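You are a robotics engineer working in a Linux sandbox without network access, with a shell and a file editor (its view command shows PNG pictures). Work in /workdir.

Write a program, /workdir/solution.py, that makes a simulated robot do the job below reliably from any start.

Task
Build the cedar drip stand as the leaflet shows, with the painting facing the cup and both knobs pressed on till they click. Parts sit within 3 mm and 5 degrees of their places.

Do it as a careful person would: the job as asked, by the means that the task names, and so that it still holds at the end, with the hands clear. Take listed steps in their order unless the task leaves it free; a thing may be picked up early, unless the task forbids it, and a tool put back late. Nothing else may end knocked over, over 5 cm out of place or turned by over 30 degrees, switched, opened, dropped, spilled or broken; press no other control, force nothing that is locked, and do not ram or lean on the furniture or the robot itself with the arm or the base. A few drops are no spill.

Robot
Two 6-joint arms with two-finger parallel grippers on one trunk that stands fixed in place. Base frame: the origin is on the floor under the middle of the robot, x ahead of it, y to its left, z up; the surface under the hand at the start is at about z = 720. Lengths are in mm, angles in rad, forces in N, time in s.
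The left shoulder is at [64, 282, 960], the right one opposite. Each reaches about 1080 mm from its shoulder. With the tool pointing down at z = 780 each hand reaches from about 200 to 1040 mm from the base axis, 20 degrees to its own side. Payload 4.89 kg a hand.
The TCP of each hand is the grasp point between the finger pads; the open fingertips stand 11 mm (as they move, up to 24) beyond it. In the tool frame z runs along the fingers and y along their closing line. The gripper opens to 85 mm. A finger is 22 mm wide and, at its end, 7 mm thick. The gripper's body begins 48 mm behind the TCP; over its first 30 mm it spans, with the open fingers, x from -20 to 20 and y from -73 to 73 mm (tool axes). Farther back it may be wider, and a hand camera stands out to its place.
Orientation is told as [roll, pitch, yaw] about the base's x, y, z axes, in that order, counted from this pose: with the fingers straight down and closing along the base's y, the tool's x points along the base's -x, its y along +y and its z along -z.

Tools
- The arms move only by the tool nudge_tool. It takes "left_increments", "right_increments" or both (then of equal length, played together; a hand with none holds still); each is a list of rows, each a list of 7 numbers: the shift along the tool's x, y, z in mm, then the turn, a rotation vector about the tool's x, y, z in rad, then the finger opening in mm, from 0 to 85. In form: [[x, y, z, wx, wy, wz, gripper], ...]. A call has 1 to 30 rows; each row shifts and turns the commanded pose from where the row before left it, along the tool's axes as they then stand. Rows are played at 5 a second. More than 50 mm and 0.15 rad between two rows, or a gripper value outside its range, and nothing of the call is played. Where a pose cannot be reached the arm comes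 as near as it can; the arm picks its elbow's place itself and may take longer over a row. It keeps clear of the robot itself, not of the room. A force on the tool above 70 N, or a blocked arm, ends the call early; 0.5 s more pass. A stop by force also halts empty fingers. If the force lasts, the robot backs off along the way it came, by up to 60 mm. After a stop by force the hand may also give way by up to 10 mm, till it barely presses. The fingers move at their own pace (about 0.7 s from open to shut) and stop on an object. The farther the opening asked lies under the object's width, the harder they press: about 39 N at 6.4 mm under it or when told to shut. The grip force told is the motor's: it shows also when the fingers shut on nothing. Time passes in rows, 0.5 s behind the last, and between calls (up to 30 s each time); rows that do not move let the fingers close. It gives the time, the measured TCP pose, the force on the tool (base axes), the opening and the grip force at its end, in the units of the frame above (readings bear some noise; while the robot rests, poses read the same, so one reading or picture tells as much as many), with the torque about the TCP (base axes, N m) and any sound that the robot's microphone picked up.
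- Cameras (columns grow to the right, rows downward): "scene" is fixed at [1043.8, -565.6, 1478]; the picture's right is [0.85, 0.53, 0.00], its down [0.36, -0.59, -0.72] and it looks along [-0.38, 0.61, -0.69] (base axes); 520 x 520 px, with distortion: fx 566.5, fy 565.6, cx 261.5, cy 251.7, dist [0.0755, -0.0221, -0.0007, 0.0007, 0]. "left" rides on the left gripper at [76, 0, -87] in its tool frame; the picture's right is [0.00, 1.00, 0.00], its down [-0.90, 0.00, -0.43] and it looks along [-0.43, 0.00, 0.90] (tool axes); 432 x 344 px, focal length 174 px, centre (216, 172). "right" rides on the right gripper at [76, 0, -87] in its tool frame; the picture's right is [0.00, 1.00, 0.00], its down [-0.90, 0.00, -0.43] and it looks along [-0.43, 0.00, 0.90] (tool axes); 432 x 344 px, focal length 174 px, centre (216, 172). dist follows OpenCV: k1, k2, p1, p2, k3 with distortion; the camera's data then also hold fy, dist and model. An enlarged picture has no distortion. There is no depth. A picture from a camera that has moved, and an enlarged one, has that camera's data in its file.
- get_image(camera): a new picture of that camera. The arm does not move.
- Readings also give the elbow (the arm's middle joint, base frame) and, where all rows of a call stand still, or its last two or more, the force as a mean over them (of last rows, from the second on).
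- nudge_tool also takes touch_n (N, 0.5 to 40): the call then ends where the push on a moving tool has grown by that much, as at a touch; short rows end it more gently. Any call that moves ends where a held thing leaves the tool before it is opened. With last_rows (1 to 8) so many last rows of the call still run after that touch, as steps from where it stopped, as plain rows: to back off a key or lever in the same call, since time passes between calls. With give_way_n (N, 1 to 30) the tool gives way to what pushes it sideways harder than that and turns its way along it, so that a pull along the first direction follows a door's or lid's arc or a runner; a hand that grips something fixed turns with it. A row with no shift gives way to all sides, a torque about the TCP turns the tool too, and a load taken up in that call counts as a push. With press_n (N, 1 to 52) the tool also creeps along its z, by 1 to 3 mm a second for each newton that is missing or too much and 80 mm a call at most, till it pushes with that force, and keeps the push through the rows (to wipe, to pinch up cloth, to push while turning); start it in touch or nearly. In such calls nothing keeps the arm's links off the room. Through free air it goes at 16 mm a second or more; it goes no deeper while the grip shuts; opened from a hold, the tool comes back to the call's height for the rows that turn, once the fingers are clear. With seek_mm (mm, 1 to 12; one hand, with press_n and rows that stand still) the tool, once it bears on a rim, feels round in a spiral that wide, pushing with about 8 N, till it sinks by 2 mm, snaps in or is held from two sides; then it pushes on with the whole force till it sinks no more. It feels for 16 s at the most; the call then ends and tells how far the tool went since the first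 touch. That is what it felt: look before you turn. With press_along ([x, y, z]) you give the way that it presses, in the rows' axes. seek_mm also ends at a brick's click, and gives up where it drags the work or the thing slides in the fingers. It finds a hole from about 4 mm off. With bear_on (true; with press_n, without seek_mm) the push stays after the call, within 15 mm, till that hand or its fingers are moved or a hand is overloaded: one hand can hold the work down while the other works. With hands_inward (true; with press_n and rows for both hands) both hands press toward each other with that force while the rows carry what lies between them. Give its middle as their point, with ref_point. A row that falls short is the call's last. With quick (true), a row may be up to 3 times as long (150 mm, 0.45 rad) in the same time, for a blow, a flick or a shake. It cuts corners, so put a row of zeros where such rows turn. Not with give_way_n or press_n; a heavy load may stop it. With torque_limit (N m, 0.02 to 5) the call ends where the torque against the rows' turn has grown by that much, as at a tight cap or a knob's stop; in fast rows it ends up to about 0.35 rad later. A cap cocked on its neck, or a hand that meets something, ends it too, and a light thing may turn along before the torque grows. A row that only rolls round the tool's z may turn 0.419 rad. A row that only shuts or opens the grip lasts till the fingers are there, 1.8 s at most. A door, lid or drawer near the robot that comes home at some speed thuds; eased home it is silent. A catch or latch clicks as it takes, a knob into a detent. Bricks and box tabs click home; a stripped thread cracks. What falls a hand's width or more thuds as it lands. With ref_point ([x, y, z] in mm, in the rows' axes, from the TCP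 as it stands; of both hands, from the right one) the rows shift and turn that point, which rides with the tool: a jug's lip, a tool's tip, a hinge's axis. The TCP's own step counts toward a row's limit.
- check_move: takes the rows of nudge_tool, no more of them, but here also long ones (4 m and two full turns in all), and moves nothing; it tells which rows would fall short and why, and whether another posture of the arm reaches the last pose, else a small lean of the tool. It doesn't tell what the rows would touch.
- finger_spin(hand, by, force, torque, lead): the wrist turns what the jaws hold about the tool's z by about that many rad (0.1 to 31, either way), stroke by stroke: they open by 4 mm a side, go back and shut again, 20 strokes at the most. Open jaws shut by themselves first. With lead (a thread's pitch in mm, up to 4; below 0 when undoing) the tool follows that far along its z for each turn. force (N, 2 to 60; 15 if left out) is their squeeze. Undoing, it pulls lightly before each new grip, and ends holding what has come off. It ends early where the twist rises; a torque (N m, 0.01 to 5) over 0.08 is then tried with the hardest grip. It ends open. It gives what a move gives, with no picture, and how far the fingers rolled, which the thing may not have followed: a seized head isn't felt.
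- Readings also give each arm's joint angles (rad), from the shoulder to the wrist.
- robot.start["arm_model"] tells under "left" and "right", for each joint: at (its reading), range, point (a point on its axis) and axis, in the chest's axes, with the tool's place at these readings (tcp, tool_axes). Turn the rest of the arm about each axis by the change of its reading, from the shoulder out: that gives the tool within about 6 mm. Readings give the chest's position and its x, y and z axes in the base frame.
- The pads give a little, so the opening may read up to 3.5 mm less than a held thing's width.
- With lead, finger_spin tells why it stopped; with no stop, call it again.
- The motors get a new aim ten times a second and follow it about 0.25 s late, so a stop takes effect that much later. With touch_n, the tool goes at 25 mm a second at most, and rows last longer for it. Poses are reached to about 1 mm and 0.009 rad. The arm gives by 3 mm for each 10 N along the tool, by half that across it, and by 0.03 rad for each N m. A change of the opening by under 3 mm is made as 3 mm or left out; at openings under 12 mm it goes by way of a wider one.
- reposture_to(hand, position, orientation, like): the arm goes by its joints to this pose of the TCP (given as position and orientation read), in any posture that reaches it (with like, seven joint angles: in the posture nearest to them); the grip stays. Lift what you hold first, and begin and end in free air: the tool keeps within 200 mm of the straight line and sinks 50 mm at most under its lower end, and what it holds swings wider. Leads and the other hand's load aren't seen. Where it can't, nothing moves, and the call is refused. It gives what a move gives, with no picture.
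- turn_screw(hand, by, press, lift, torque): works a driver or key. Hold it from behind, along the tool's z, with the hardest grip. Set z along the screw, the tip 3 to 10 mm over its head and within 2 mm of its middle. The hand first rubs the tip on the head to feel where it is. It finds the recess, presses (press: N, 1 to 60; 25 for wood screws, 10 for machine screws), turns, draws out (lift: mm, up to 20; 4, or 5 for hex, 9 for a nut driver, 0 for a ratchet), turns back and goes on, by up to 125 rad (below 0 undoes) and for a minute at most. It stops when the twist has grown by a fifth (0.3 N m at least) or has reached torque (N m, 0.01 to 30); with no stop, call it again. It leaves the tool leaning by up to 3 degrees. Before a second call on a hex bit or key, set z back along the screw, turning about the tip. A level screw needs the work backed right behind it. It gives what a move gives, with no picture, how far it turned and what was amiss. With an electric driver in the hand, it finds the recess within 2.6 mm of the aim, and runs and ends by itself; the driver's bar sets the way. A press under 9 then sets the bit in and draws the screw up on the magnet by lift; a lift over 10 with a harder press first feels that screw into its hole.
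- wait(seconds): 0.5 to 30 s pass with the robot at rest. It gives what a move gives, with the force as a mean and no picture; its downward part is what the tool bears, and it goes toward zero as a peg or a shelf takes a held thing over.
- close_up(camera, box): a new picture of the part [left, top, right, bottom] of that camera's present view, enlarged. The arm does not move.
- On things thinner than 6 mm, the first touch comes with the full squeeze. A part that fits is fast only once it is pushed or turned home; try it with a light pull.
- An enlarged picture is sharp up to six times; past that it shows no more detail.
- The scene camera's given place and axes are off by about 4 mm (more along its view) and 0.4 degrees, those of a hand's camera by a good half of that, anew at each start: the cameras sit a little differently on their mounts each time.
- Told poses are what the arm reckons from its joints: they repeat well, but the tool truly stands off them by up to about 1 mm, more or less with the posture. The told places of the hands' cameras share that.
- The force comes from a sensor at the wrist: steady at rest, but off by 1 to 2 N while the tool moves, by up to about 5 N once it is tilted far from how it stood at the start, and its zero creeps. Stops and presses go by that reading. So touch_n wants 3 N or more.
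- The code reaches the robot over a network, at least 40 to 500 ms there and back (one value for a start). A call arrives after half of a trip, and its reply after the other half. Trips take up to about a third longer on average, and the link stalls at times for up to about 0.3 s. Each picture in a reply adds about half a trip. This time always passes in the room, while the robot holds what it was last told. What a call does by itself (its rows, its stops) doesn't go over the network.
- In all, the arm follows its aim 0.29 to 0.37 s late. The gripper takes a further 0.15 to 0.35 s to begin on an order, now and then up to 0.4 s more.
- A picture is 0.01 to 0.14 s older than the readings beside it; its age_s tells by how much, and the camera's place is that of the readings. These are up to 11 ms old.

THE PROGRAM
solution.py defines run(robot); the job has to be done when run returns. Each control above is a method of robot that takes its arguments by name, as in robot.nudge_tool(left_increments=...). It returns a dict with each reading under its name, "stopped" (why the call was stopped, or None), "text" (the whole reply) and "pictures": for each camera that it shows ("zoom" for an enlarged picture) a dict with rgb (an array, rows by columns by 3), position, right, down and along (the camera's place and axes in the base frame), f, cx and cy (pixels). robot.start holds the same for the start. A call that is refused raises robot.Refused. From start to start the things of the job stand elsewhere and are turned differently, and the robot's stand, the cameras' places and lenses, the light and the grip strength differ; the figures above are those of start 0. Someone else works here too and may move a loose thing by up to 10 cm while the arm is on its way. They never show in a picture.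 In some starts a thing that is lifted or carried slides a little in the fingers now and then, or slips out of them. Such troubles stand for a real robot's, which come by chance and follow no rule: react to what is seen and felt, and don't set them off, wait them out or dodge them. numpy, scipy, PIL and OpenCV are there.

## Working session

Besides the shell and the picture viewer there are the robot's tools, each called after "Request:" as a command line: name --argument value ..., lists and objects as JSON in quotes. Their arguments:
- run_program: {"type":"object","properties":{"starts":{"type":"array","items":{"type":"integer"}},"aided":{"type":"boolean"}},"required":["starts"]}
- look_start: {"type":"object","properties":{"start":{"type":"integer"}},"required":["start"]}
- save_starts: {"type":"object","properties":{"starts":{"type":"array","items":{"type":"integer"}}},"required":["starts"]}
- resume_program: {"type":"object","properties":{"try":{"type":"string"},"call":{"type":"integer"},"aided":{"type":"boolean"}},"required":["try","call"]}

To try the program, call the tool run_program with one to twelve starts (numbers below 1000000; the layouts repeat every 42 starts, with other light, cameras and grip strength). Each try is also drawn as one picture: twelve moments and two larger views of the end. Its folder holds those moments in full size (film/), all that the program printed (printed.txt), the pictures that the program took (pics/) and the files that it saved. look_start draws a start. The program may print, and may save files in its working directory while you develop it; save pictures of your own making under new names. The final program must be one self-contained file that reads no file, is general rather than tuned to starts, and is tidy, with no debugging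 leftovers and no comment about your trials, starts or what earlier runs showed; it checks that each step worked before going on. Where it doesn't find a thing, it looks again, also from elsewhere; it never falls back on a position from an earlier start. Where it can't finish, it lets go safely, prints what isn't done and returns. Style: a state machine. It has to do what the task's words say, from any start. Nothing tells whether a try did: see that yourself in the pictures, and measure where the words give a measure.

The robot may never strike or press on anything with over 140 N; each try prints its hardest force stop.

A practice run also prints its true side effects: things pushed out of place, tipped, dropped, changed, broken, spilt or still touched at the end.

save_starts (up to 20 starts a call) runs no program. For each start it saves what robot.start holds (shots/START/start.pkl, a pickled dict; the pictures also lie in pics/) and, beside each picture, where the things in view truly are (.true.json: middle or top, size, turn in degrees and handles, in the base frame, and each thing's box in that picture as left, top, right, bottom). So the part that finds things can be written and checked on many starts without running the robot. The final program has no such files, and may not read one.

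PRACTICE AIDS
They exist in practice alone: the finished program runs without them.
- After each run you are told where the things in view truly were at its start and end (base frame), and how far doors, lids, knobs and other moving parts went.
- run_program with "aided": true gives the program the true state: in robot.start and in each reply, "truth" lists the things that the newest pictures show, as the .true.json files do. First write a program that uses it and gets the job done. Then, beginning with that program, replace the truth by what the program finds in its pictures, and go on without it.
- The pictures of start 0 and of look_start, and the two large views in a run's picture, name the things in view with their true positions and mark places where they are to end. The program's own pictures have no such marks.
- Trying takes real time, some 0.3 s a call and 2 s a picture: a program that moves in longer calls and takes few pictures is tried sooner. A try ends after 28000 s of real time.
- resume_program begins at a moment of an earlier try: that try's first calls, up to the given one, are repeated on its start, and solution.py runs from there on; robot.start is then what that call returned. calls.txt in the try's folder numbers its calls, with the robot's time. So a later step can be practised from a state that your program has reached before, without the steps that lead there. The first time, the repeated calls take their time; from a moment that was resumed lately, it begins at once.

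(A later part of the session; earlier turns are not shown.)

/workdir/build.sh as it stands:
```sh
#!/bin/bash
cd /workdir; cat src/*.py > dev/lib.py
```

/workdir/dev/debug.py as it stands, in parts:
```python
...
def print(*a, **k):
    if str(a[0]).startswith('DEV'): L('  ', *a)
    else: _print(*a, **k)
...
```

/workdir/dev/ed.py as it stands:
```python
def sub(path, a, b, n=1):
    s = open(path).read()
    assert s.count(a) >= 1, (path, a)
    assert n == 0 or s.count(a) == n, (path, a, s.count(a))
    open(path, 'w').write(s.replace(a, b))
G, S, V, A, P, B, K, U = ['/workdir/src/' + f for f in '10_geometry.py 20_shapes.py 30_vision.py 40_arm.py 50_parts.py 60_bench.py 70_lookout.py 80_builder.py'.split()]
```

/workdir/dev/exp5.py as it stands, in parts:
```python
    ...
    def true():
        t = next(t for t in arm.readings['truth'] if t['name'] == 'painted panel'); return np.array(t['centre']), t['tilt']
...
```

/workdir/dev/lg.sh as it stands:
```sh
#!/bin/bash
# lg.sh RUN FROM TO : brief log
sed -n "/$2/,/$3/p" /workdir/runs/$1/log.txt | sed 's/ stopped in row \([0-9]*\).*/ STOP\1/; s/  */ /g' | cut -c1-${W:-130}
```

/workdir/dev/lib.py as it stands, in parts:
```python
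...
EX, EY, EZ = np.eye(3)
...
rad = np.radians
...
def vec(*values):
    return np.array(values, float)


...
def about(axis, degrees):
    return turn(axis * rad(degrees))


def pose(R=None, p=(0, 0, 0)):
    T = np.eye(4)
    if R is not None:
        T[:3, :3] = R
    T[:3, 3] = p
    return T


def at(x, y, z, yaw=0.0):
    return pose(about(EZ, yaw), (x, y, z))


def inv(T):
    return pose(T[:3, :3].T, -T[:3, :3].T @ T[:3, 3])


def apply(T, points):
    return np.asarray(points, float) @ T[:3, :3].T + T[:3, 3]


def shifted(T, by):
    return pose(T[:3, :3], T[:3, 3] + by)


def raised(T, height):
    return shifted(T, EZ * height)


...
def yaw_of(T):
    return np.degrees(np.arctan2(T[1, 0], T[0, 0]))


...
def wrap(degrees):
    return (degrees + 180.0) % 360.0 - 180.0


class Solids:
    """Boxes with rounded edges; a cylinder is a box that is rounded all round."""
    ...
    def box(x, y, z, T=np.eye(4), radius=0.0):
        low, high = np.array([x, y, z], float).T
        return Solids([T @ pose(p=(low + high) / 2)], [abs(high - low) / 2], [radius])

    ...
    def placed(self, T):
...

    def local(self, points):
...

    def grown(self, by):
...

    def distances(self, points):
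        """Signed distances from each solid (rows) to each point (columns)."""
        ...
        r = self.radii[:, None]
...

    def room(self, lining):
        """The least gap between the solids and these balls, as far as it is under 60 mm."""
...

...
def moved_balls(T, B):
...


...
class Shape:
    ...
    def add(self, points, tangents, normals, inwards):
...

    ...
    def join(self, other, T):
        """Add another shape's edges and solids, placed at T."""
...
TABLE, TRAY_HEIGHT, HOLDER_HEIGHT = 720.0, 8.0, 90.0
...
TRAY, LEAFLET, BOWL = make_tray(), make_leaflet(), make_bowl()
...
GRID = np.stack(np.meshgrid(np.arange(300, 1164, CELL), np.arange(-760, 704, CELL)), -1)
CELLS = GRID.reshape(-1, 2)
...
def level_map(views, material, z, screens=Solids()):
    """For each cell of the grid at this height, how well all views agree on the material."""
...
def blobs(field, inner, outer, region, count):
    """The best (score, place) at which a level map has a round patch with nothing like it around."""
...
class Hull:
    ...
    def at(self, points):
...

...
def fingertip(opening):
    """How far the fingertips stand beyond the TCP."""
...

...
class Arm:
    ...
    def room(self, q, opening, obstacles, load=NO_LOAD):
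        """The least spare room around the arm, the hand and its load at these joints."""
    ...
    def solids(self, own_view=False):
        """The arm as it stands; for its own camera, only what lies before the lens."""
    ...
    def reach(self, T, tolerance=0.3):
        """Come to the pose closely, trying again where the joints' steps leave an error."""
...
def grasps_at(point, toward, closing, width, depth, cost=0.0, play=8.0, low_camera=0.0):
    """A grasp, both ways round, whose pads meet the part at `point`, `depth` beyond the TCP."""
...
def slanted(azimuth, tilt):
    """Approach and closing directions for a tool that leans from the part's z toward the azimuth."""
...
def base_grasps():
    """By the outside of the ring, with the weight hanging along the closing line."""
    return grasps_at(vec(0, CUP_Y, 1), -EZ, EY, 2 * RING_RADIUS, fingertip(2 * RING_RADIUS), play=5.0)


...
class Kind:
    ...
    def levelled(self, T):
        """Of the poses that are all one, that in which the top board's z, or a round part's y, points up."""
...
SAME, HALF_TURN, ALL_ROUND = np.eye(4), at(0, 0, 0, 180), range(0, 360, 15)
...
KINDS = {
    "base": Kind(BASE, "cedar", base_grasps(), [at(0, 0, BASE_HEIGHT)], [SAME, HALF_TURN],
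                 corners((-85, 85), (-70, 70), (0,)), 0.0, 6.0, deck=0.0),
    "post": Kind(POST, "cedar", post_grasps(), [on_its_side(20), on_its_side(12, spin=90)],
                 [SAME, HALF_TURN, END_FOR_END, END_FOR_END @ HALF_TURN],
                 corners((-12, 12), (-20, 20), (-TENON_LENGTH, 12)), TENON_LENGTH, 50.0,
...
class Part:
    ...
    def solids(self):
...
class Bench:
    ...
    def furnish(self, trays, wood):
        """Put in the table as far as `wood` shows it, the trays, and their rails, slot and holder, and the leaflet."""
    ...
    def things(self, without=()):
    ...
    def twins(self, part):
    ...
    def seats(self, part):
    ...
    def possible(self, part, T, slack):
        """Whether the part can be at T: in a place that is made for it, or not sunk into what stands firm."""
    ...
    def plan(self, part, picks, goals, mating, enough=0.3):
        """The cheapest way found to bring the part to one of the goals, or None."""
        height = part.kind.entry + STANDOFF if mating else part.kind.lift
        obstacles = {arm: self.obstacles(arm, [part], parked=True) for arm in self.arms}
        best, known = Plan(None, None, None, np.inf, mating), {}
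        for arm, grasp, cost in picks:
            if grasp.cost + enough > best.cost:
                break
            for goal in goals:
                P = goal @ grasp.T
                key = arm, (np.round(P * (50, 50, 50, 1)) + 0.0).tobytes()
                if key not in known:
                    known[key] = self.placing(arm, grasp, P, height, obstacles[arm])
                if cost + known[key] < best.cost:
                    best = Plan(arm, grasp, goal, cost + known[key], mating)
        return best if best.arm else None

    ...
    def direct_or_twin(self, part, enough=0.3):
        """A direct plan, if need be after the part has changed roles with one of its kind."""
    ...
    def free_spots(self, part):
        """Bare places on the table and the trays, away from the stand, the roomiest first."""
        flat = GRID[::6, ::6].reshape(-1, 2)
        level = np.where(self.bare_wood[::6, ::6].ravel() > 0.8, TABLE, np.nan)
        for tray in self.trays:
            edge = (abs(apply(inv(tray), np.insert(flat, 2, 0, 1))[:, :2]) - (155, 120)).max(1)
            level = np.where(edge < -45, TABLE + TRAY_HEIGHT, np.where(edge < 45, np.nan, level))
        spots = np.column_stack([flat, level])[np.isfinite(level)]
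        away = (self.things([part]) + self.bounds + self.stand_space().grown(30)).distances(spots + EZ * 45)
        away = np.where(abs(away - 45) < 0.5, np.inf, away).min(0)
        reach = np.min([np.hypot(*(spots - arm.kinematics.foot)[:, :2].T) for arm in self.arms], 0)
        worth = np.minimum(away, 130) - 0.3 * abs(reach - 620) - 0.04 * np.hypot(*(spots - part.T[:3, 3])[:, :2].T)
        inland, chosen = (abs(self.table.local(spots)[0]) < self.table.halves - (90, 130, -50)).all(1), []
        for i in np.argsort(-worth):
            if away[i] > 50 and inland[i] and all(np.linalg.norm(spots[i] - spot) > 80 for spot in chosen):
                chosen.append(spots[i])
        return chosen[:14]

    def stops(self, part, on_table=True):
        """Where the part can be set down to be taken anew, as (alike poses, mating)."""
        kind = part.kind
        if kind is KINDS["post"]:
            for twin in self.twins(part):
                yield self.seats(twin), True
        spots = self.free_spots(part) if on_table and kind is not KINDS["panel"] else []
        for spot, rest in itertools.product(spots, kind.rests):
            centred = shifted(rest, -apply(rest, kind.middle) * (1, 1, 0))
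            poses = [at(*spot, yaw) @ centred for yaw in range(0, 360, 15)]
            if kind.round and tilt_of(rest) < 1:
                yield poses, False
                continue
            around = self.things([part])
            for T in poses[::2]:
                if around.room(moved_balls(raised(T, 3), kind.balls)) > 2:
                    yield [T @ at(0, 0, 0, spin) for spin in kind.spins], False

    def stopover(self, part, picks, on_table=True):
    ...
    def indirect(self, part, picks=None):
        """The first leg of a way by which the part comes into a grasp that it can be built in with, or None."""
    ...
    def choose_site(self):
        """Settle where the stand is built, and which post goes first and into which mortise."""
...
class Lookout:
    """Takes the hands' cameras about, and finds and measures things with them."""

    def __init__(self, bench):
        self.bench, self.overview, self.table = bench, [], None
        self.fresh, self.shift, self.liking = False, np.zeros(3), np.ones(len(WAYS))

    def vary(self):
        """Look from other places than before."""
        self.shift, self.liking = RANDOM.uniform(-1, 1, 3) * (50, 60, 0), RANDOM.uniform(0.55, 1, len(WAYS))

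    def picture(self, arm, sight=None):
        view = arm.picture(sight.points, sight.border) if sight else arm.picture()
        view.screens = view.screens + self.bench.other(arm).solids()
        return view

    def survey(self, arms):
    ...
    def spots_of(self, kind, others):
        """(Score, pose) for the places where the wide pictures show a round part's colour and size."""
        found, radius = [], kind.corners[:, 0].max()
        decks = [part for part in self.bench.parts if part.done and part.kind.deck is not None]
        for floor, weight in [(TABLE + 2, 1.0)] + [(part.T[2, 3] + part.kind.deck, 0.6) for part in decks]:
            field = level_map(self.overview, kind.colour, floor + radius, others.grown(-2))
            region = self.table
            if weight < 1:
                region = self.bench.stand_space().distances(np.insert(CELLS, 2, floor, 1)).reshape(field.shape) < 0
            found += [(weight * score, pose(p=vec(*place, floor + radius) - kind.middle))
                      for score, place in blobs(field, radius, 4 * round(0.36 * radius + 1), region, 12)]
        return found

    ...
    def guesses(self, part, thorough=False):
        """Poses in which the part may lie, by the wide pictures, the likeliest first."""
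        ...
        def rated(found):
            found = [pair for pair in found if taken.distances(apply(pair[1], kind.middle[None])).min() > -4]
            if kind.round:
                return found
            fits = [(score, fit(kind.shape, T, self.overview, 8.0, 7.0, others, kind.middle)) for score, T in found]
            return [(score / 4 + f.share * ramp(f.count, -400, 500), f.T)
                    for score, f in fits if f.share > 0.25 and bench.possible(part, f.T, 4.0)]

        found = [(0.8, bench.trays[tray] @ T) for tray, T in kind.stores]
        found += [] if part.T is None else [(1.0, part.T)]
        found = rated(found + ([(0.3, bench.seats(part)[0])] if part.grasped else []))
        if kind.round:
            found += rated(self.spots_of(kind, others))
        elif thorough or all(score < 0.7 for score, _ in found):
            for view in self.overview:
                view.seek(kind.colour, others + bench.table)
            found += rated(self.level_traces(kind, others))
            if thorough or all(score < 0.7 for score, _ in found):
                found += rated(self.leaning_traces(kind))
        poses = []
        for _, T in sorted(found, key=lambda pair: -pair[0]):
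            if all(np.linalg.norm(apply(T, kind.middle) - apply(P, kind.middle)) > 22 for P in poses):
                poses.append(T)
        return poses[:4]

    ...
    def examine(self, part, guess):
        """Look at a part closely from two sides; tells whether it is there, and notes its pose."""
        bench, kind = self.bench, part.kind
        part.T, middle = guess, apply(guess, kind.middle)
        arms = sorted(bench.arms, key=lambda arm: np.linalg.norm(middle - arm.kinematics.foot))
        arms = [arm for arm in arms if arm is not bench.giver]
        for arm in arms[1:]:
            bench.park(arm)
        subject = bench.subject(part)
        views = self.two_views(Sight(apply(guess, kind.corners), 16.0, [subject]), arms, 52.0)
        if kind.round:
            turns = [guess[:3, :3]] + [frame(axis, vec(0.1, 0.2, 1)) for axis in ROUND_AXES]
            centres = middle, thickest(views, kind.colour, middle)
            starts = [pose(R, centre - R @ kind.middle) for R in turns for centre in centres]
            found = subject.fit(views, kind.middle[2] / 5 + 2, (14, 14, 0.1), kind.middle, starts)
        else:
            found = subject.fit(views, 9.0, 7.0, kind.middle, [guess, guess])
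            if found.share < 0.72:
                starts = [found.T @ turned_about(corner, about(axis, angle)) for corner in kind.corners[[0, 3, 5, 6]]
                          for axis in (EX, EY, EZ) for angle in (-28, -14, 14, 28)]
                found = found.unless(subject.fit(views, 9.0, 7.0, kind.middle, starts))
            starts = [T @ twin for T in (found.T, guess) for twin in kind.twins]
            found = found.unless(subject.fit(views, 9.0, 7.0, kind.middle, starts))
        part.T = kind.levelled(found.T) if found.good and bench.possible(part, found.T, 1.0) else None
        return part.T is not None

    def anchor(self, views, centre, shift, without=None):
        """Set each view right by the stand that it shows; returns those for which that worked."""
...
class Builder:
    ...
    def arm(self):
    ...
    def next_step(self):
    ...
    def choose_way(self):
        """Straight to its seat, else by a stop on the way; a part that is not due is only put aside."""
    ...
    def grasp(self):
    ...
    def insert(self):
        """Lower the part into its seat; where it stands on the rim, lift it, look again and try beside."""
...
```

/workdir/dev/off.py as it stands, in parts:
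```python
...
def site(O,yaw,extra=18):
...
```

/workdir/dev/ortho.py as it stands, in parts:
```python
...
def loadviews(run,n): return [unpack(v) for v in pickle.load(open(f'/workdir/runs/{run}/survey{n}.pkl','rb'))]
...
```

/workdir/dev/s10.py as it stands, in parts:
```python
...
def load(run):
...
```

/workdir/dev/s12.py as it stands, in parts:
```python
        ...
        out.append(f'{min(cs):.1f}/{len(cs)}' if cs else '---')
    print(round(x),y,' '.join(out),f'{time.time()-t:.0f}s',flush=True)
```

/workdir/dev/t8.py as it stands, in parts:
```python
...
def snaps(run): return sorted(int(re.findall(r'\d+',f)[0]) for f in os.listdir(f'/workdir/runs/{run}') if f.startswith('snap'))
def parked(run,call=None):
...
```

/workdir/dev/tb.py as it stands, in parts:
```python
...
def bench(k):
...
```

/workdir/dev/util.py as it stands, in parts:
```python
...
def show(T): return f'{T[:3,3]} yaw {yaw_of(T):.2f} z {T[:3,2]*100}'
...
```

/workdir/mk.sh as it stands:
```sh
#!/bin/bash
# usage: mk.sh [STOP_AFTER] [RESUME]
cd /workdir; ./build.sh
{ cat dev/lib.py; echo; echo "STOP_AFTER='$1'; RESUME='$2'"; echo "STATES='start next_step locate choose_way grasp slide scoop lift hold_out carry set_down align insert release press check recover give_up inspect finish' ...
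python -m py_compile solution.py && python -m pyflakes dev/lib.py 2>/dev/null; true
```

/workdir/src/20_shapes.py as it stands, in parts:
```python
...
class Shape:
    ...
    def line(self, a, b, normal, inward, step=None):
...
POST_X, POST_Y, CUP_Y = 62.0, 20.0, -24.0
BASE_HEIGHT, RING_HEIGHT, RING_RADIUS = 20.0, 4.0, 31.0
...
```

View /workdir/runs/035_start67/film.png

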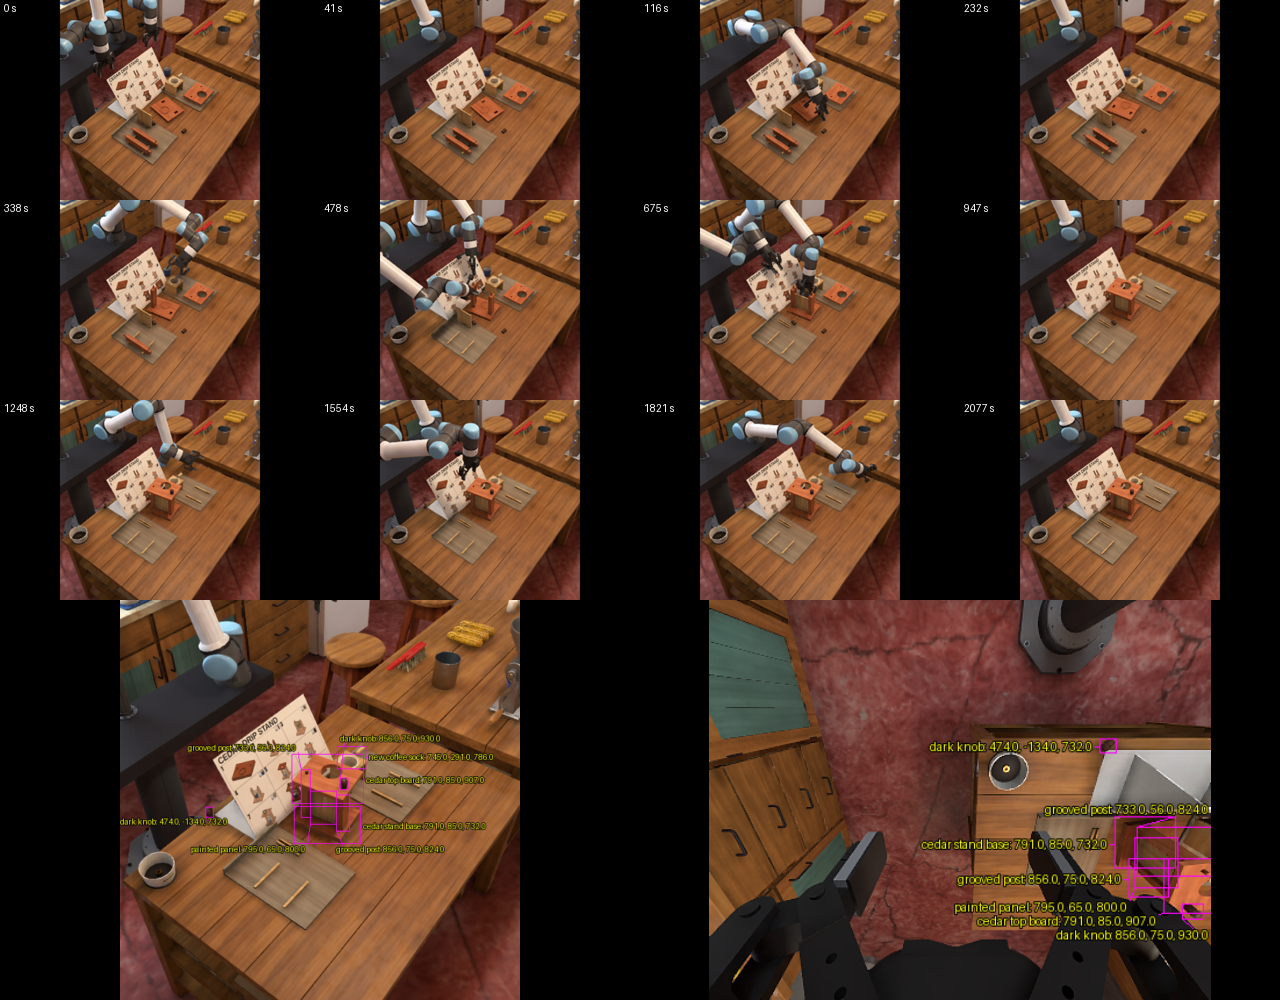

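```bash
cd /workdir/dev && W=220 ./lg.sh 035_start67 302 314; cat cr.py; python cr.py 035_start67 3 474 -134 732
```

```text
== choose_way [first knob] call 302 cpu 248
 plan right cost 10.05 final False mating False grasp [13. 13. 16.] z [-0.71 -0.71 -0. ] x [ 0.71 -0.71 0. ] goal [ 556. -218.2 731.2] yaw 34.0 z [ 0.5 -0.86 0.07]
== grasp [first knob] call 302 cpu 251
 303 t=813.2 nudge l n=30 p=[ 484.5 514.3 1204.3] F=[ 0.2 0. -0.2] o=75.2 
 304 t=814.8 nudge l n=4 p=[ 449.3 524.3 1189.9] F=[-0.2 -0.4 0.3] o=75.2 
 305 t=816.1 nudge r n=1 p=[ 450.4 -524.9 1190.7] F=[ 0. -0.3 -0.4] o=48.0 
 306 t=823.0 nudge r n=30 p=[950.4 -2.4 784.1] F=[ 0.7 -0.9 -1.1] o=48.0 
 fit#148 knob views 1 share 0.95 n 213 moved [ 0.86 -1.19 0.99] [ 0.09 -0.01 -0. ] 0.0s
 308 t=827.0 nudge r n=14 {'touch_n': 5.0} p=[987.4 9.5 746.3] F=[ 0.9 -0.7 -0.9] o=48.0 
 309 t=828.6 nudge r n=1 p=[987.4 9.5 746.4] F=[ 0.9 -0.6 -0.7] o=34.0 
== lift [first knob] call 309 cpu 251
 310 t=829.9 nudge r n=3 p=[987.3 9.7 781. ] F=[ 0.7 -1. -1.3] o=34.0 
 fit#149 knob views 1 share 0.69 n 80 moved [ 0.04 -1.84 0.42] [-0.12 0.06 0. ] 0.0s
 fit#150 knob views 1 share 0.73 n 107 moved [-2.71 -0.45 1.01] [-0.51 -0.17 7.2 ] 0.1s
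== carry [first knob] call 311 cpu 251
 312 t=837.4 nudge r n=30 p=[ 535.9 -232.3 886.2] F=[ 0.1 -0.2 -0.1] o=23.2 STOP30
!! SETBACK the right arm was stopped on its way: STOP30
== recover [first knob] call 312 cpu 252
 313 t=838.6 nudge l n=1 p=[ 449.4 524.7 1189.6] F=[-0.1 0.2 0.3] o=85.3 
 314 t=845.1 nudge r n=29 p=[ 449.7 -524.6 1189.8] F=[ 0.2 -0.4 -1.5] o=23.2 
"""crops of a survey around a point: cr.py run n x y z ..."""
from t8 import *
import sys
def crops(run,n,p,r=110,size=300,mask=None):
    out=[]
    for v in loadviews(run,n):
        u,d=v.project(np.array([p],float)); u=u[0]; h=r*v.f/d[0]
        if (u<0).any() or (u>v.size).any(): continue
        M=np.float32([[2*h/size,0,u[0]-h],[0,2*h/size,u[1]-h]])
        src=v.rgb if mask is None else np.dstack([v.material(mask)*255]*3)
        out.append(cv2.warpAffine(np.clip(src,0,255).astype(np.uint8),M,(size,size),flags=cv2.WARP_INVERSE_MAP|cv2.INTER_CUBIC))
    return out
if __name__=='__main__':
    a=sys.argv[1:]; ims=[]
    while a:
        c=crops(a[0],int(a[1]),list(map(float,a[2:5])))[:5]; ims+=c+[np.zeros((300,300,3),np.uint8)]*(5-len(c)); a=a[5:]
    sheet(ims,5)
```

```bash
cd /workdir && sed -n 238,322p src/30_vision.py
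```

```text
CELL = 4.0
GRID = np.stack(np.meshgrid(np.arange(300, 1164, CELL), np.arange(-760, 704, CELL)), -1)
CELLS = GRID.reshape(-1, 2)


def colour_cast(views):
    """How far the table's wood is off its true colour in these views."""
    points = np.insert(GRID[60:-60:3, 40:160:3].reshape(-1, 2), 2, TABLE, 1)
    colours = np.vstack([sample(np.dstack([v.warmth, v.yellow, v.material("wood")]),
                                v.project(points[v.shows(points)])[0][None])[0] for v in views])
    wood = colours[colours[:, 2] > 0.5, :2]
    return np.median(wood, 0) - vec(0.44, 0.54) if len(wood) > 100 else np.zeros(2)


def level_map(views, material, z, screens=Solids()):
    """For each cell of the grid at this height, how well all views agree on the material."""
    points = np.insert(GRID, 2, z, -1)
    coarse = points[::2, ::2].reshape(-1, 3)
    total, count = np.zeros(GRID.shape[:2]), np.zeros(GRID.shape[:2])
    for view in views:
        seen = view.shows(coarse)
        seen[seen] = ~screens.hide(view.eye, coarse[seen])
        seen = seen.reshape(len(GRID) // 2, -1).repeat(2, 0).repeat(2, 1)
        total += seen * np.log(sample(view.material(material), view.project(points)[0]) + 0.08)
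        count += seen
    return np.where(count > 0, np.exp(total / np.maximum(count, 1)) - 0.08, 0).astype(np.float32)


def footprints(field, solids, rest, yaws, region, count):
    """The best (score, pose) at which the solids, lying as `rest`, match a level map."""
    lying = solids.placed(rest)
    half = int((np.hypot(*lying.poses[:, :2, 3].T) + np.linalg.norm(lying.halves, axis=1)).max() / CELL) + 4
    ticks = np.arange(-half, half + 1) * CELL
    points = np.insert(np.stack(np.meshgrid(ticks, ticks), -1).reshape(-1, 2), 2, 0.0, 1)
    inside = lying.hide(vec(0, 0, 1e5), points).reshape(len(ticks), -1)
    around = ndimage.binary_dilation(inside, iterations=4) & ~ndimage.binary_dilation(inside)
    kernel = (inside / inside.sum() - around / around.sum()).astype(np.float32)
    turned = [cv2.warpAffine(kernel, cv2.getRotationMatrix2D((half, half), -yaw, 1), kernel.shape) for yaw in yaws]
    scores = np.array([cv2.filter2D(field, -1, k) * region for k in turned])
    highest = np.array([cv2.dilate(layer, np.ones((7, 7))) for layer in scores])
    highest = np.maximum(highest, np.maximum(np.roll(highest, 1, 0), np.roll(highest, -1, 0)))
    peaks = np.argwhere((scores == highest) & (scores > 0.08))
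    peaks = peaks[np.argsort(-scores[tuple(peaks.T)])[:count]]
    return [(scores[k, i, j], at(*GRID[i, j], 0, yaws[k]) @ rest) for k, i, j in peaks]


def blobs(field, inner, outer, region, count):
    """The best (score, place) at which a level map has a round patch with nothing like it around."""
    ticks = np.arange(-outer - 12, outer + 13, CELL)
    offsets = ticks + 1j * ticks[:, None]
    ring = (abs(offsets) >= outer) & (abs(offsets) <= outer + 12)
    masks = [abs(offsets) <= inner] + [ring & (np.angle(offsets, True) % 360 // 60 == k) for k in range(6)]
    inside, *around = (cv2.filter2D(field, -1, np.float32(mask / mask.sum())) for mask in masks)
    scores = (inside - 0.6 * np.mean(around, 0) - 0.4 * np.max(around, 0)) * region
    peaks = np.argwhere((scores == cv2.dilate(scores, np.ones((7, 7)))) & (scores > 0.05))
    return [(scores[i, j], GRID[i, j]) for i, j in sorted(peaks, key=lambda peak: -scores[tuple(peak)])[:count]]


def thickest(views, material, near):
    """The point, close to the given one, around which the views show the most of the material."""
    offsets = np.array(list(itertools.product(np.arange(-15, 16, 1.5), repeat=3)))
    score = -(offsets ** 2).sum(1) / 4000
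    for view in views:
        blurred = cv2.GaussianBlur(view.material(material), (0, 0), 7 * view.f / view.project(near)[1])
        score = score + sample(blurred, view.project(near + offsets)[0][None])[0]
    return near + offsets[score.argmax()]


class Hull:
    """The space above the table, with how well the views agree that the thing sought fills each place."""

    STEP, LOW, HIGH = 6.0, vec(300, -760, TABLE - 15), vec(1164, 704, TABLE + 290)

    def __init__(self, views):
        points = np.stack(np.meshgrid(*map(np.arange, self.LOW, self.HIGH, [self.STEP] * 3), indexing="ij"), -1)
        flat, total, count = points.reshape(len(points), -1, 3), 0.5 * np.log(0.1), 0.5
        for view in views:
            pixels, depth = view.project(flat)
            limit, within = sample(view.depth, pixels), (abs(pixels - view.size / 2) < view.size / 2).all(-1)
            seen = within & (depth > 30) & (depth < limit + 2) & (limit < 2000)
            total, count = total + seen * np.log(sample(view.material("sought"), pixels) + 0.1), count + seen
        self.values = ((np.exp(total / count) - 0.1) * (count > 2)).reshape(points.shape[:3])

    def at(self, points):
        cells = np.rint((points - self.LOW) / self.STEP).astype(int).clip(0, np.subtract(self.values.shape, 1))
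```

View /workdir/pics/m.png

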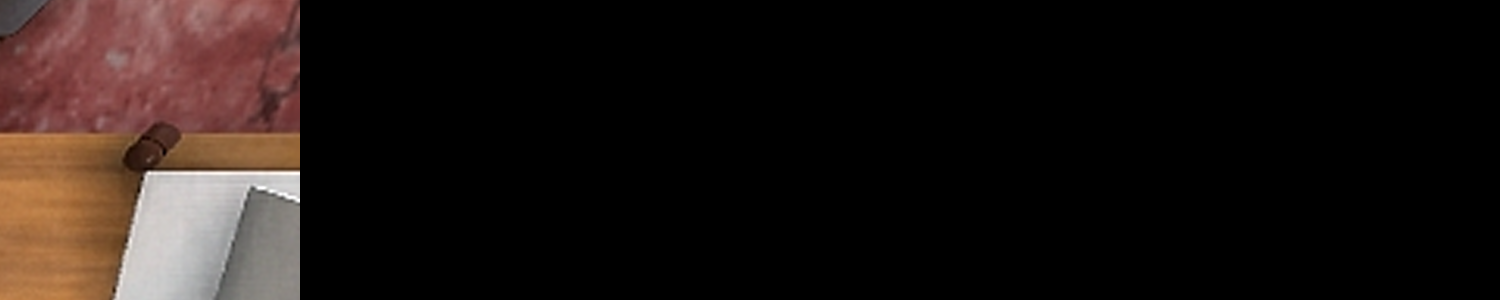

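```bash
cd /workdir/dev && cat > s13.py <<'EOF'
from t8 import *
run='035_start67'; print(snaps(run))
b=parked(run,snaps(run)[-3]); be=b.bench; lo=b.lookout
k=be.parts[7]; print(k.name,k.T)
for n in (2,3,4,5,6):
    lo.overview=loadviews(run,n)
    others=be.things([k])
    f=lo.spots_of(k.kind,others)
    print(n,[(round(s,2),tuple(apply(T,k.kind.middle)[:2].round())) for s,T in sorted(f,key=lambda p:-p[0])[:5]])
    field=level_map(lo.overview,'dark',TABLE+14,others.grown(-2))
    bl=blobs(field,12,20,True,400); print('   near',[(round(s,2),tuple(p)) for s,p in bl if np.hypot(*(p-(474,-134)))<25],'rank',[i for i,(s,p) in enumerate(bl) if np.hypot(*(p-(474,-134)))<25])
EOF
python s13.py 2>&1 | sed 's/np.float64//g;s/np.float32//g'
```

```text
[44, 66, 101, 135, 174, 222, 252, 297, 329, 387, 447, 486, 519, 559, 595, 634, 670, 703]
second knob None
2 [((0.74), ((824.0), (-56.0))), ((0.6), ((852.0), (24.0))), ((0.58), ((1084.0), (628.0))), ((0.5), ((804.0), (16.0))), ((0.47), ((756.0), (8.0)))]
   near [((0.44), ((468.0), (-132.0)))] rank [7]
3 [((0.58), ((852.0), (24.0))), ((0.58), ((764.0), (4.0))), ((0.52), ((1080.0), (624.0))), ((0.51), ((808.0), (16.0))), ((0.39), ((708.0), (64.0)))]
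   near [((0.4), ((468.0), (-132.0)))] rank [10]
4 [((0.68), ((952.0), (632.0))), ((0.44), ((824.0), (164.0))), ((0.44), ((764.0), (8.0))), ((0.4), ((708.0), (68.0))), ((0.33), ((724.0), (8.0)))]
   near [((0.38), ((476.0), (-136.0)))] rank [6]
5 [((0.66), ((1008.0), (632.0))), ((0.64), ((1036.0), (632.0))), ((0.63), ((972.0), (632.0))), ((0.52), ((772.0), (4.0))), ((0.47), ((860.0), (24.0)))]
   near [((0.39), ((476.0), (-136.0)))] rank [11]
6 [((0.56), ((764.0), (4.0))), ((0.47), ((860.0), (20.0))), ((0.46), ((812.0), (16.0))), ((0.44), ((880.0), (96.0))), ((0.43), ((952.0), (632.0)))]
   near [((0.19), ((476.0), (-136.0)))] rank [52]
```

```bash
cd /workdir/dev && grep -n "RING_\|CUP_Y =\|CUP_Y," ../src/20_shapes.py | head -5; cat > /tmp/e1.py <<'EOF'
from ed import *
sub(P,'''    """By the outside of the ring, with the weight hanging along the closing line."""
    return grasps_at(vec(0, CUP_Y, 1), -EZ, EY, 2 * RING_RADIUS, fingertip(2 * RING_RADIUS), play=5.0)
''','''    """By the outside of the ring, with the weight hanging along the closing line; leaning, for more reach."""
    found, width = [], 2 * RING_RADIUS
    for tilt in (0, -8, 8, -15, 15, -22, 22):
        point = vec(-6 * np.sign(tilt), CUP_Y, 1 + 11 * np.sin(rad(abs(tilt))))
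        found += grasps_at(point, *slanted(0, tilt), width, fingertip(width), abs(tilt) / 6, 5.0)
    return found
''')
sub(B,'''        """The cheapest way found to bring the part to one of the goals, or None."""
''','''        """The cheapest way found to bring the part to one of the goals, or None.

        The base has to stay level close over the table, so a leaning hand only shifts it.
        """
''')
sub(B,'''            for goal in goals:
                P = goal @ grasp.T
''','''            for goal in goals:
                if part is self.base and grasp.cost and abs(wrap(yaw_of(goal) - yaw_of(part.T))) > 10:
                    continue
                P = goal @ grasp.T
''')
sub(B,'''        kind = part.kind
        if kind is KINDS["post"]:
            for twin in self.twins(part):
                yield self.seats(twin), True
''','''        kind, around = part.kind, self.things([part])

        def roomy(poses):
            return (T for T in poses if around.room(moved_balls(raised(T, 3), kind.balls)) > 2)

        if part is self.base:
            for T in roomy(pose(about(EZ, yaw_of(part.T)), self.site[:3, 3] + EX * out) for out in (30, 50, 10)):
                yield [T], False
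        elif kind is KINDS["post"]:
            for twin in self.twins(part):
                yield self.seats(twin), True
''')
sub(B,'''                yield poses, False
                continue
            around = self.things([part])
            for T in poses[::2]:
                if around.room(moved_balls(raised(T, 3), kind.balls)) > 2:
                    yield [T @ at(0, 0, 0, spin) for spin in kind.spins], False
''','''                yield poses, False
            else:
                for T in roomy(poses[::2]):
                    yield [T @ at(0, 0, 0, spin) for spin in kind.spins], False
''')
sub(B,'''        worth = np.minimum(away, 130) - 0.3 * abs(reach - 620) - 0.04 * np.hypot(*(spots - part.T[:3, 3])[:, :2].T)
        inland, chosen = (abs(self.table.local(spots)[0]) < self.table.halves - (90, 130, -50)).all(1), []
        for i in np.argsort(-worth):
            if away[i] > 50 and inland[i] and all(np.linalg.norm(spots[i] - spot) > 80 for spot in chosen):
''','''        inland = (self.table.halves - abs(self.table.local(spots)[0]) - (90, 130, 0))[:, :2].min(1)
        way, chosen = np.hypot(*(spots - part.T[:3, 3])[:, :2].T), []
        worth = np.minimum(away, 130) + 0.6 * np.minimum(inland, 130) - 0.3 * abs(reach - 620) - 0.1 * way
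        for i in np.argsort(-worth):
            if away[i] > 50 and inland[i] > 0 and all(np.linalg.norm(spots[i] - spot) > 80 for spot in chosen):
''')
sub(K,'''    """Takes the hands' cameras about, and finds and measures things with them."""

    def __init__(self, bench):
        self.bench, self.overview, self.table = bench, [], None
''','''    """Takes the hands' cameras about, and finds and measures things with them.

    `blanks` holds the (kind, place) at which a close look has found nothing.
    """

    def __init__(self, bench):
        self.bench, self.overview, self.table, self.blanks = bench, [], None, []
''')
sub(K,'''            region = self.table
            if weight < 1:''','''            region = ndimage.binary_dilation(self.table, iterations=4)
            if weight < 1:''')
sub(K,'''region, 12)]
        return found''','''region, 30)]
        return found''')
sub(K,'''        found = [(0.8, bench.trays[tray] @ T) for tray, T in kind.stores]
''','''        def promise(pair):
            place = apply(pair[1], kind.middle)
            return pair[0] * 0.6 ** sum(k is kind and np.linalg.norm(p - place) < 22 for k, p in self.blanks)

        found = [(0.8, bench.trays[tray] @ T) for tray, T in kind.stores]
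''')
sub(K,'''        for _, T in sorted(found, key=lambda pair: -pair[0]):
            if all(np''','''        for _, T in sorted(found, key=promise, reverse=True):
            if all(np''')
sub(K,'''        part.T = kind.levelled(found.T) if found.good and bench.possible(part, found.T, 1.0) else None
        return''','''        part.T = kind.levelled(found.T) if found.good and bench.possible(part, found.T, 1.0) else None
        if part.T is None:
            self.blanks.append((kind, middle))
        return''')
EOF
PYTHONPATH=. python /tmp/e1.py && ../build.sh && python names.py && cat > s13.py <<'EOF'
from t8 import *
run='035_start67'
b=parked(run,634); be=b.bench; lo=b.lookout
k=be.parts[7]
for n in (3,4,5,6,7):
    lo.overview=loadviews(run,n)
    g=lo.guesses(k,True); print(n,[apply(T,k.kind.middle).round().tolist() for T in g])
    lo.blanks+=[(k.kind,apply(T,k.kind.middle)) for T in g if np.hypot(*(apply(T,k.kind.middle)[:2]-(474,-134)))>20]
for yaw in (63,153,243,333):
    T=at(474,-134,TABLE,yaw)@k.kind.rests[1]; k.T=k.kind.levelled(shifted(T,(np.array([474,-134,0])-apply(T,k.kind.middle))*(1,1,0)))
    t=time.time(); p=be.direct_or_twin(k) or be.indirect(k); print(yaw,p and (p.arm.name,round(p.cost,1),p.final,show(p.goal)),round(time.time()-t))
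print([s.round().tolist() for s in be.free_spots(k)])
b=parked('035_start27'); be=b.bench; k=be.base; print(show(k.T),show(be.site))
print(be.direct_or_twin(k)); p=be.indirect(k); print(p.arm.name,p.cost,p.grasp.T[:3,2],show(p.goal))
EOF
python s13.py
```

```text
115:POST_X, POST_Y, CUP_Y = 62.0, 20.0, -24.0
116:BASE_HEIGHT, RING_HEIGHT, RING_RADIUS = 20.0, 4.0, 31.0
132:    ring = at(0, CUP_Y, 0)
133:    s.circle(RING_RADIUS, RING_HEIGHT, (0, 1), (-1, 0), ring)
134:    s.circle(RING_RADIUS - 4.4, RING_HEIGHT, (0, 1), (1, 0), ring)
undefined set()
unused []
self attrs undefined {'HIGH', 'LOW', 'sort', 'ROW', 'append', 'STEP'}
unused consts []
long []
3 [[968.0, 648.0, 733.0], [852.0, 24.0, 733.0], [764.0, 4.0, 733.0], [1080.0, 624.0, 733.0]]
4 [[952.0, 632.0, 733.0], [824.0, 164.0, 733.0], [480.0, -136.0, 733.0], [708.0, 68.0, 733.0]]
5 [[1008.0, 632.0, 733.0], [1036.0, 632.0, 733.0], [712.0, 648.0, 733.0], [480.0, -136.0, 733.0]]
6 [[812.0, 16.0, 733.0], [880.0, 96.0, 733.0], [596.0, 644.0, 733.0], [764.0, 4.0, 733.0]]
7 [[496.0, 648.0, 733.0], [476.0, -136.0, 733.0], [1012.0, 632.0, 733.0], [1048.0, 632.0, 733.0]]
63 ('right', np.float64(6.9), False, '[ 588.   -216.04  731.2 ] yaw -2.31 z [  0.   -99.76   6.98]') 5
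153 ('right', np.float64(12.0), False, '[ 588.   -216.04  731.2 ] yaw 1.07 z [  0.   -99.76   6.98]') 6
243 ('right', np.float64(4.8), True, '[732.05  55.23 914.  ] yaw 39.05 z [  0.   0. 100.]') 1
333 ('right', np.float64(1.1), True, '[732.05  55.23 914.  ] yaw 39.05 z [  0.   0. 100.]') 0
[[588.0, -232.0, 720.0], [756.0, -136.0, 728.0], [756.0, 392.0, 728.0], [612.0, -328.0, 720.0], [564.0, 512.0, 720.0], [852.0, -184.0, 728.0], [852.0, 320.0, 728.0], [852.0, -88.0, 728.0], [1020.0, 104.0, 720.0], [708.0, -328.0, 720.0], [660.0, 512.0, 720.0], [804.0, -328.0, 720.0], [948.0, 152.0, 720.0], [756.0, 512.0, 720.0]]
[889.8   49.03 735.35] yaw 92.13 z [-1.57  0.16 99.99] [782.92  36.01 740.  ] yaw 178.45 z [  0.   0. 100.]
None
left 2.684051693136482 [-0.14  0.   -0.99] [812.92  36.01 740.  ] yaw 92.13 z [  0.   0. 100.]
```

```bash
cd /workdir/dev && cat > tabs.py <<'EOF'
import json,glob,re,numpy as np
for s in range(20):
    f=glob.glob(f'/workdir/shots/{s}/pics/*scene*.true.json')
    d={}
    for g in glob.glob(f'/workdir/shots/{s}/pics/*.true.json'):
        j=json.load(open(g)); j=j if isinstance(j,list) else j.get('things',j)
        for t in j:
            c=t.get('centre') or t.get('middle')
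            if c: d.setdefault(t['name'],set()).add(tuple(c))
    try:
        O=(np.array(list(d['post board'])[0])+np.array(list(d['sock board'])[0]))/2
        r=lambda n:[tuple(int(v) for v in (np.array(c)-O*(1,1,0))) for c in d.get(n,[])]
        print(s,O[:2],'base',r('cedar stand base'),'cup',r('little blue cup'),'knobs',r('dark knob'))
    except Exception as e: print(s,'err',e)
EOF
python tabs.py
```

```text
0 [685.  35.] base [(-24, 3, 732)] cup [(-185, 441, 749)] knobs [(141, -75, 732), (70, -187, 740)]
1 [698.5  81. ] base [(20, -7, 732)] cup [(-118, 384, 753)] knobs [(153, -29, 732), (39, -188, 740)]
2 [ 780.5 -118. ] base [(61, 2, 732)] cup [(-73, 418, 749)] knobs [(227, -147, 732), (52, -175, 744)]
3 [779.5  21. ] base [(67, 4, 732)] cup [(-230, 414, 749)] knobs [(238, -217, 732), (35, -154, 740)]
4 [746. -71.] base [(6, -1, 732)] cup [(-164, 462, 749)] knobs [(59, -173, 744), (181, 57, 732)]
5 [685. -65.] base [(54, 1, 732)] cup [(-264, 336, 749)] knobs [(140, -168, 740), (44, -164, 740)]
6 [793.  26.] base [(63, 3, 732)] cup [(-67, 478, 749)] knobs [(52, -187, 740), (-113, -103, 732)]
7 [835. -65.] base [(20, 10, 732)] cup [(-52, 382, 754)] knobs [(55, -175, 744), (202, -213, 732)]
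8 err 'post board'
9 [780.  32.] base [(-8, -6, 732)] cup [(-61, 364, 757)] knobs [(69, -418, 732), (66, -216, 740)]
10 [685. -15.] base [(6, -9, 732)] cup [(-117, 341, 757)] knobs [(74, -210, 740), (227, -164, 732)]
11 [756.  27.] base [(34, 9, 732)] cup [(-217, 440, 749)] knobs [(34, -194, 740), (82, -109, 733)]
12 [735. -81.] base [(11, 12, 732)] cup [(-68, 352, 757)] knobs [(65, -167, 740), (-91, -138, 740)]
13 [ 681.5 -117. ] base [(65, 4, 732)] cup [(-125, 357, 757)] knobs [(-51, -75, 732), (74, -145, 740)]
14 [801.5 -81. ] base [(7, 8, 732)] cup [(-87, 360, 757)] knobs [(84, -220, 740), (43, -165, 740)]
15 [726.5  88. ] base [(21, -3, 732)] cup [(-60, 334, 757)] knobs [(64, -147, 740), (165, 26, 732)]
16 [785. -65.] base [(-9, -6, 732)] cup [(-119, 350, 757)] knobs [(-84, -206, 740), (71, -206, 740)]
17 [ 691. -123.] base [(-10, -1, 732)] cup [(-71, 437, 749)] knobs [(64, -143, 740), (-111, -491, 732)]
18 [685. -65.] base [(11, -3, 732)] cup [(-8, 437, 749)] knobs [(31, -178, 740), (-3, -432, 732)]
19 [ 735. -115.] base [(-15, 11, 732)] cup [(-225, 286, 749)] knobs [(45, -82, 736), (-17, -142, 740)]
```

```bash
cd /workdir/dev && cat > fuzz.py <<'EOF'
from t8 import *
import sys
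def layout(seed):
    r=np.random.default_rng(seed)
    b=parked('035_start27'); be=b.bench
    O=at(r.choice([635,685,735,785,835,835,850]),r.uniform(-125,90),TABLE,r.uniform(-2,2))
    be.bounds=Solids.box((150,1500),(-1200,1200),(TABLE-100,TABLE))
    be.furnish([O@at(0,y,TRAY_HEIGHT) for y in (-245,245)],np.ones(GRID.shape[:2]))
    be.fixtures+=BOWL.solids.placed(O@at(-300,-480,0)).grown(4)
    tab=be.table.distances(np.insert(CELLS,2,TABLE-20,1)).reshape(GRID.shape[:2])<-10
    away=be.fixtures.distances(np.insert(CELLS,2,TABLE+5,1)).min(0).reshape(GRID.shape[:2])
    be.bare_wood=ndimage.uniform_filter(1.0*tab*(away>0),25)
    for p in be.parts: p.T=None
    used={}
    for p in be.parts:
        if p.kind.stores:
            i=used.get(p.kind,0); used[p.kind]=i+1; tray,T=p.kind.stores[i]; p.T=be.trays[tray]@T
    def put(p,xr,yr,rest):
        for _ in range(2000):
            x,y,_z=apply(O,(r.uniform(*xr),r.uniform(*yr),0))
            if min(np.hypot(x-64,y-s) for s in (282,-282))>985: continue
            on=any((abs(apply(inv(t),(x,y,0))[:2])<(150,115)).all() for t in be.trays) and p.kind.round
            T=at(x,y,TABLE+8*on,r.uniform(0,360))@shifted(rest,-apply(rest,p.kind.middle)*(1,1,0))
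            if be.things([p]).room(moved_balls(raised(T,3),p.kind.balls))>1.0 and (be.things([p]).room(moved_balls(raised(T,14),p.kind.balls))>8):
                p.T=p.kind.levelled(T); return
        raise Exception('no place '+p.name)
    P={p.name:p for p in be.parts}
    put(P['base'],(-25,72),(-20,20),P['base'].kind.rests[0])
    put(P['cup'],(-265,80),(285,480),SAME)
    k=KINDS['knob']
    put(P['first knob'],(28,88),(-228,-140),k.rests[int(r.random()>.2)])
    put(P['second knob'],(-120,245),(-495,60),k.rests[int(r.random()>.1)])
    return b
def play(b):
    be=b.bench; log=[]; be.choose_site(); ok=True; worst=0
    for _ in range(22):
        b.next_step()
        if b.part is None: break
        for _ in range(4):
            try: s=b.choose_way()
            except Setback as e: log.append(f'FAIL {b.part.name} {e} at {apply(inv(be.middle),apply(b.part.T,b.part.kind.middle)).round()} ax {b.part.T[:3,2].round(2)}'); return False,log
            if s!=b.locate: break
        if s!=b.grasp: log.append('STATE '+s.__name__); return False,log
        p=b.plan; part=b.part; part.grasped+=1; part.excused=part.grasped
        if p.aloft: log.append(f'{part.name}:handover'); part.T,part.done=be.seats(part)[0],True; continue
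        if not p.final or p.cost>5.5: log.append(f'{part.name}:{"" if p.final else "stop"}{p.cost:.1f}')
        part.T=part.kind.levelled(p.goal); part.done=p.final
    return b.part is None,log
if __name__=='__main__':
    for seed in range(*map(int,sys.argv[1:4])):
        t=time.time(); b=layout(seed); ok,log=play(b)
        print(seed,b.bench.middle[:2,3].round(),'ok' if ok else 'BAD',' '.join(log),f'{time.time()-t:.0f}s',flush=True)
EOF
export OMP_NUM_THREADS=1 OPENBLAS_NUM_THREADS=1
(timeout 560 python fuzz.py 0 200 2 > /tmp/f0.txt 2>&1 &) ; timeout 560 python fuzz.py 1 200 2 > /tmp/f1.txt 2>&1; cat /tmp/f0.txt /tmp/f1.txt | sort -n | cut -c1-200
```

```text
0 [835. -67.] ok first post:stop3.1 59s
1 [785.  79.] ok  62s
2 [835. -61.] ok first post:stop3.6 59s
3 [835. -74.] ok second knob:stop12.8 65s
4 [835. -15.] ok first post:stop3.0 first knob:stop4.0 72s
5 [835.  49.] ok second knob:stop10.8 first post:stop3.2 105s
6 [785. -51.] ok  48s
7 [850.  68.] ok first post:stop3.3 first knob:6.3 second knob:stop11.2 112s
8 [835.  87.] ok first post:stop2.6 109s
9 [735. -63.] ok second knob:stop5.9 37s
10 [835. -80.] ok second knob:stop11.6 61s
11 [635. -18.] ok  47s
12 [835.  79.] ok first post:stop2.7 first knob:6.4 second knob:stop11.4 second knob:6.0 113s
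13 [850.  59.] ok first post:stop3.4 second knob:stop9.5 109s
14 [685. -47.] ok  27s
```

```bash
cd /workdir && ./mk.sh && cp -r src bak/src_036 && mkdir -p /tmp/fz && cp dev/*.py /tmp/fz/ && cd /tmp/fz && grep -n "sys.path\|workdir" vf.py ortho.py rb.py | head; export OMP_NUM_THREADS=1 OPENBLAS_NUM_THREADS=1; nohup nice -n 19 timeout 5000 python fuzz.py 15 400 1 > /tmp/f0.txt 2>&1 &
sleep 1
```

```text
vf.py:7:    d=pickle.load(open(glob.glob(f'/workdir/runs/{run}*/fit{n:03d}.pkl')[0],'rb'))
ortho.py:2:def loadviews(run,n): return [unpack(v) for v in pickle.load(open(f'/workdir/runs/{run}/survey{n}.pkl','rb'))]
rb.py:7:    s=pickle.load(open(f'/workdir/runs/{run}/{call if isinstance(call,str) else "snap%d"%call}.pkl','rb'))
```

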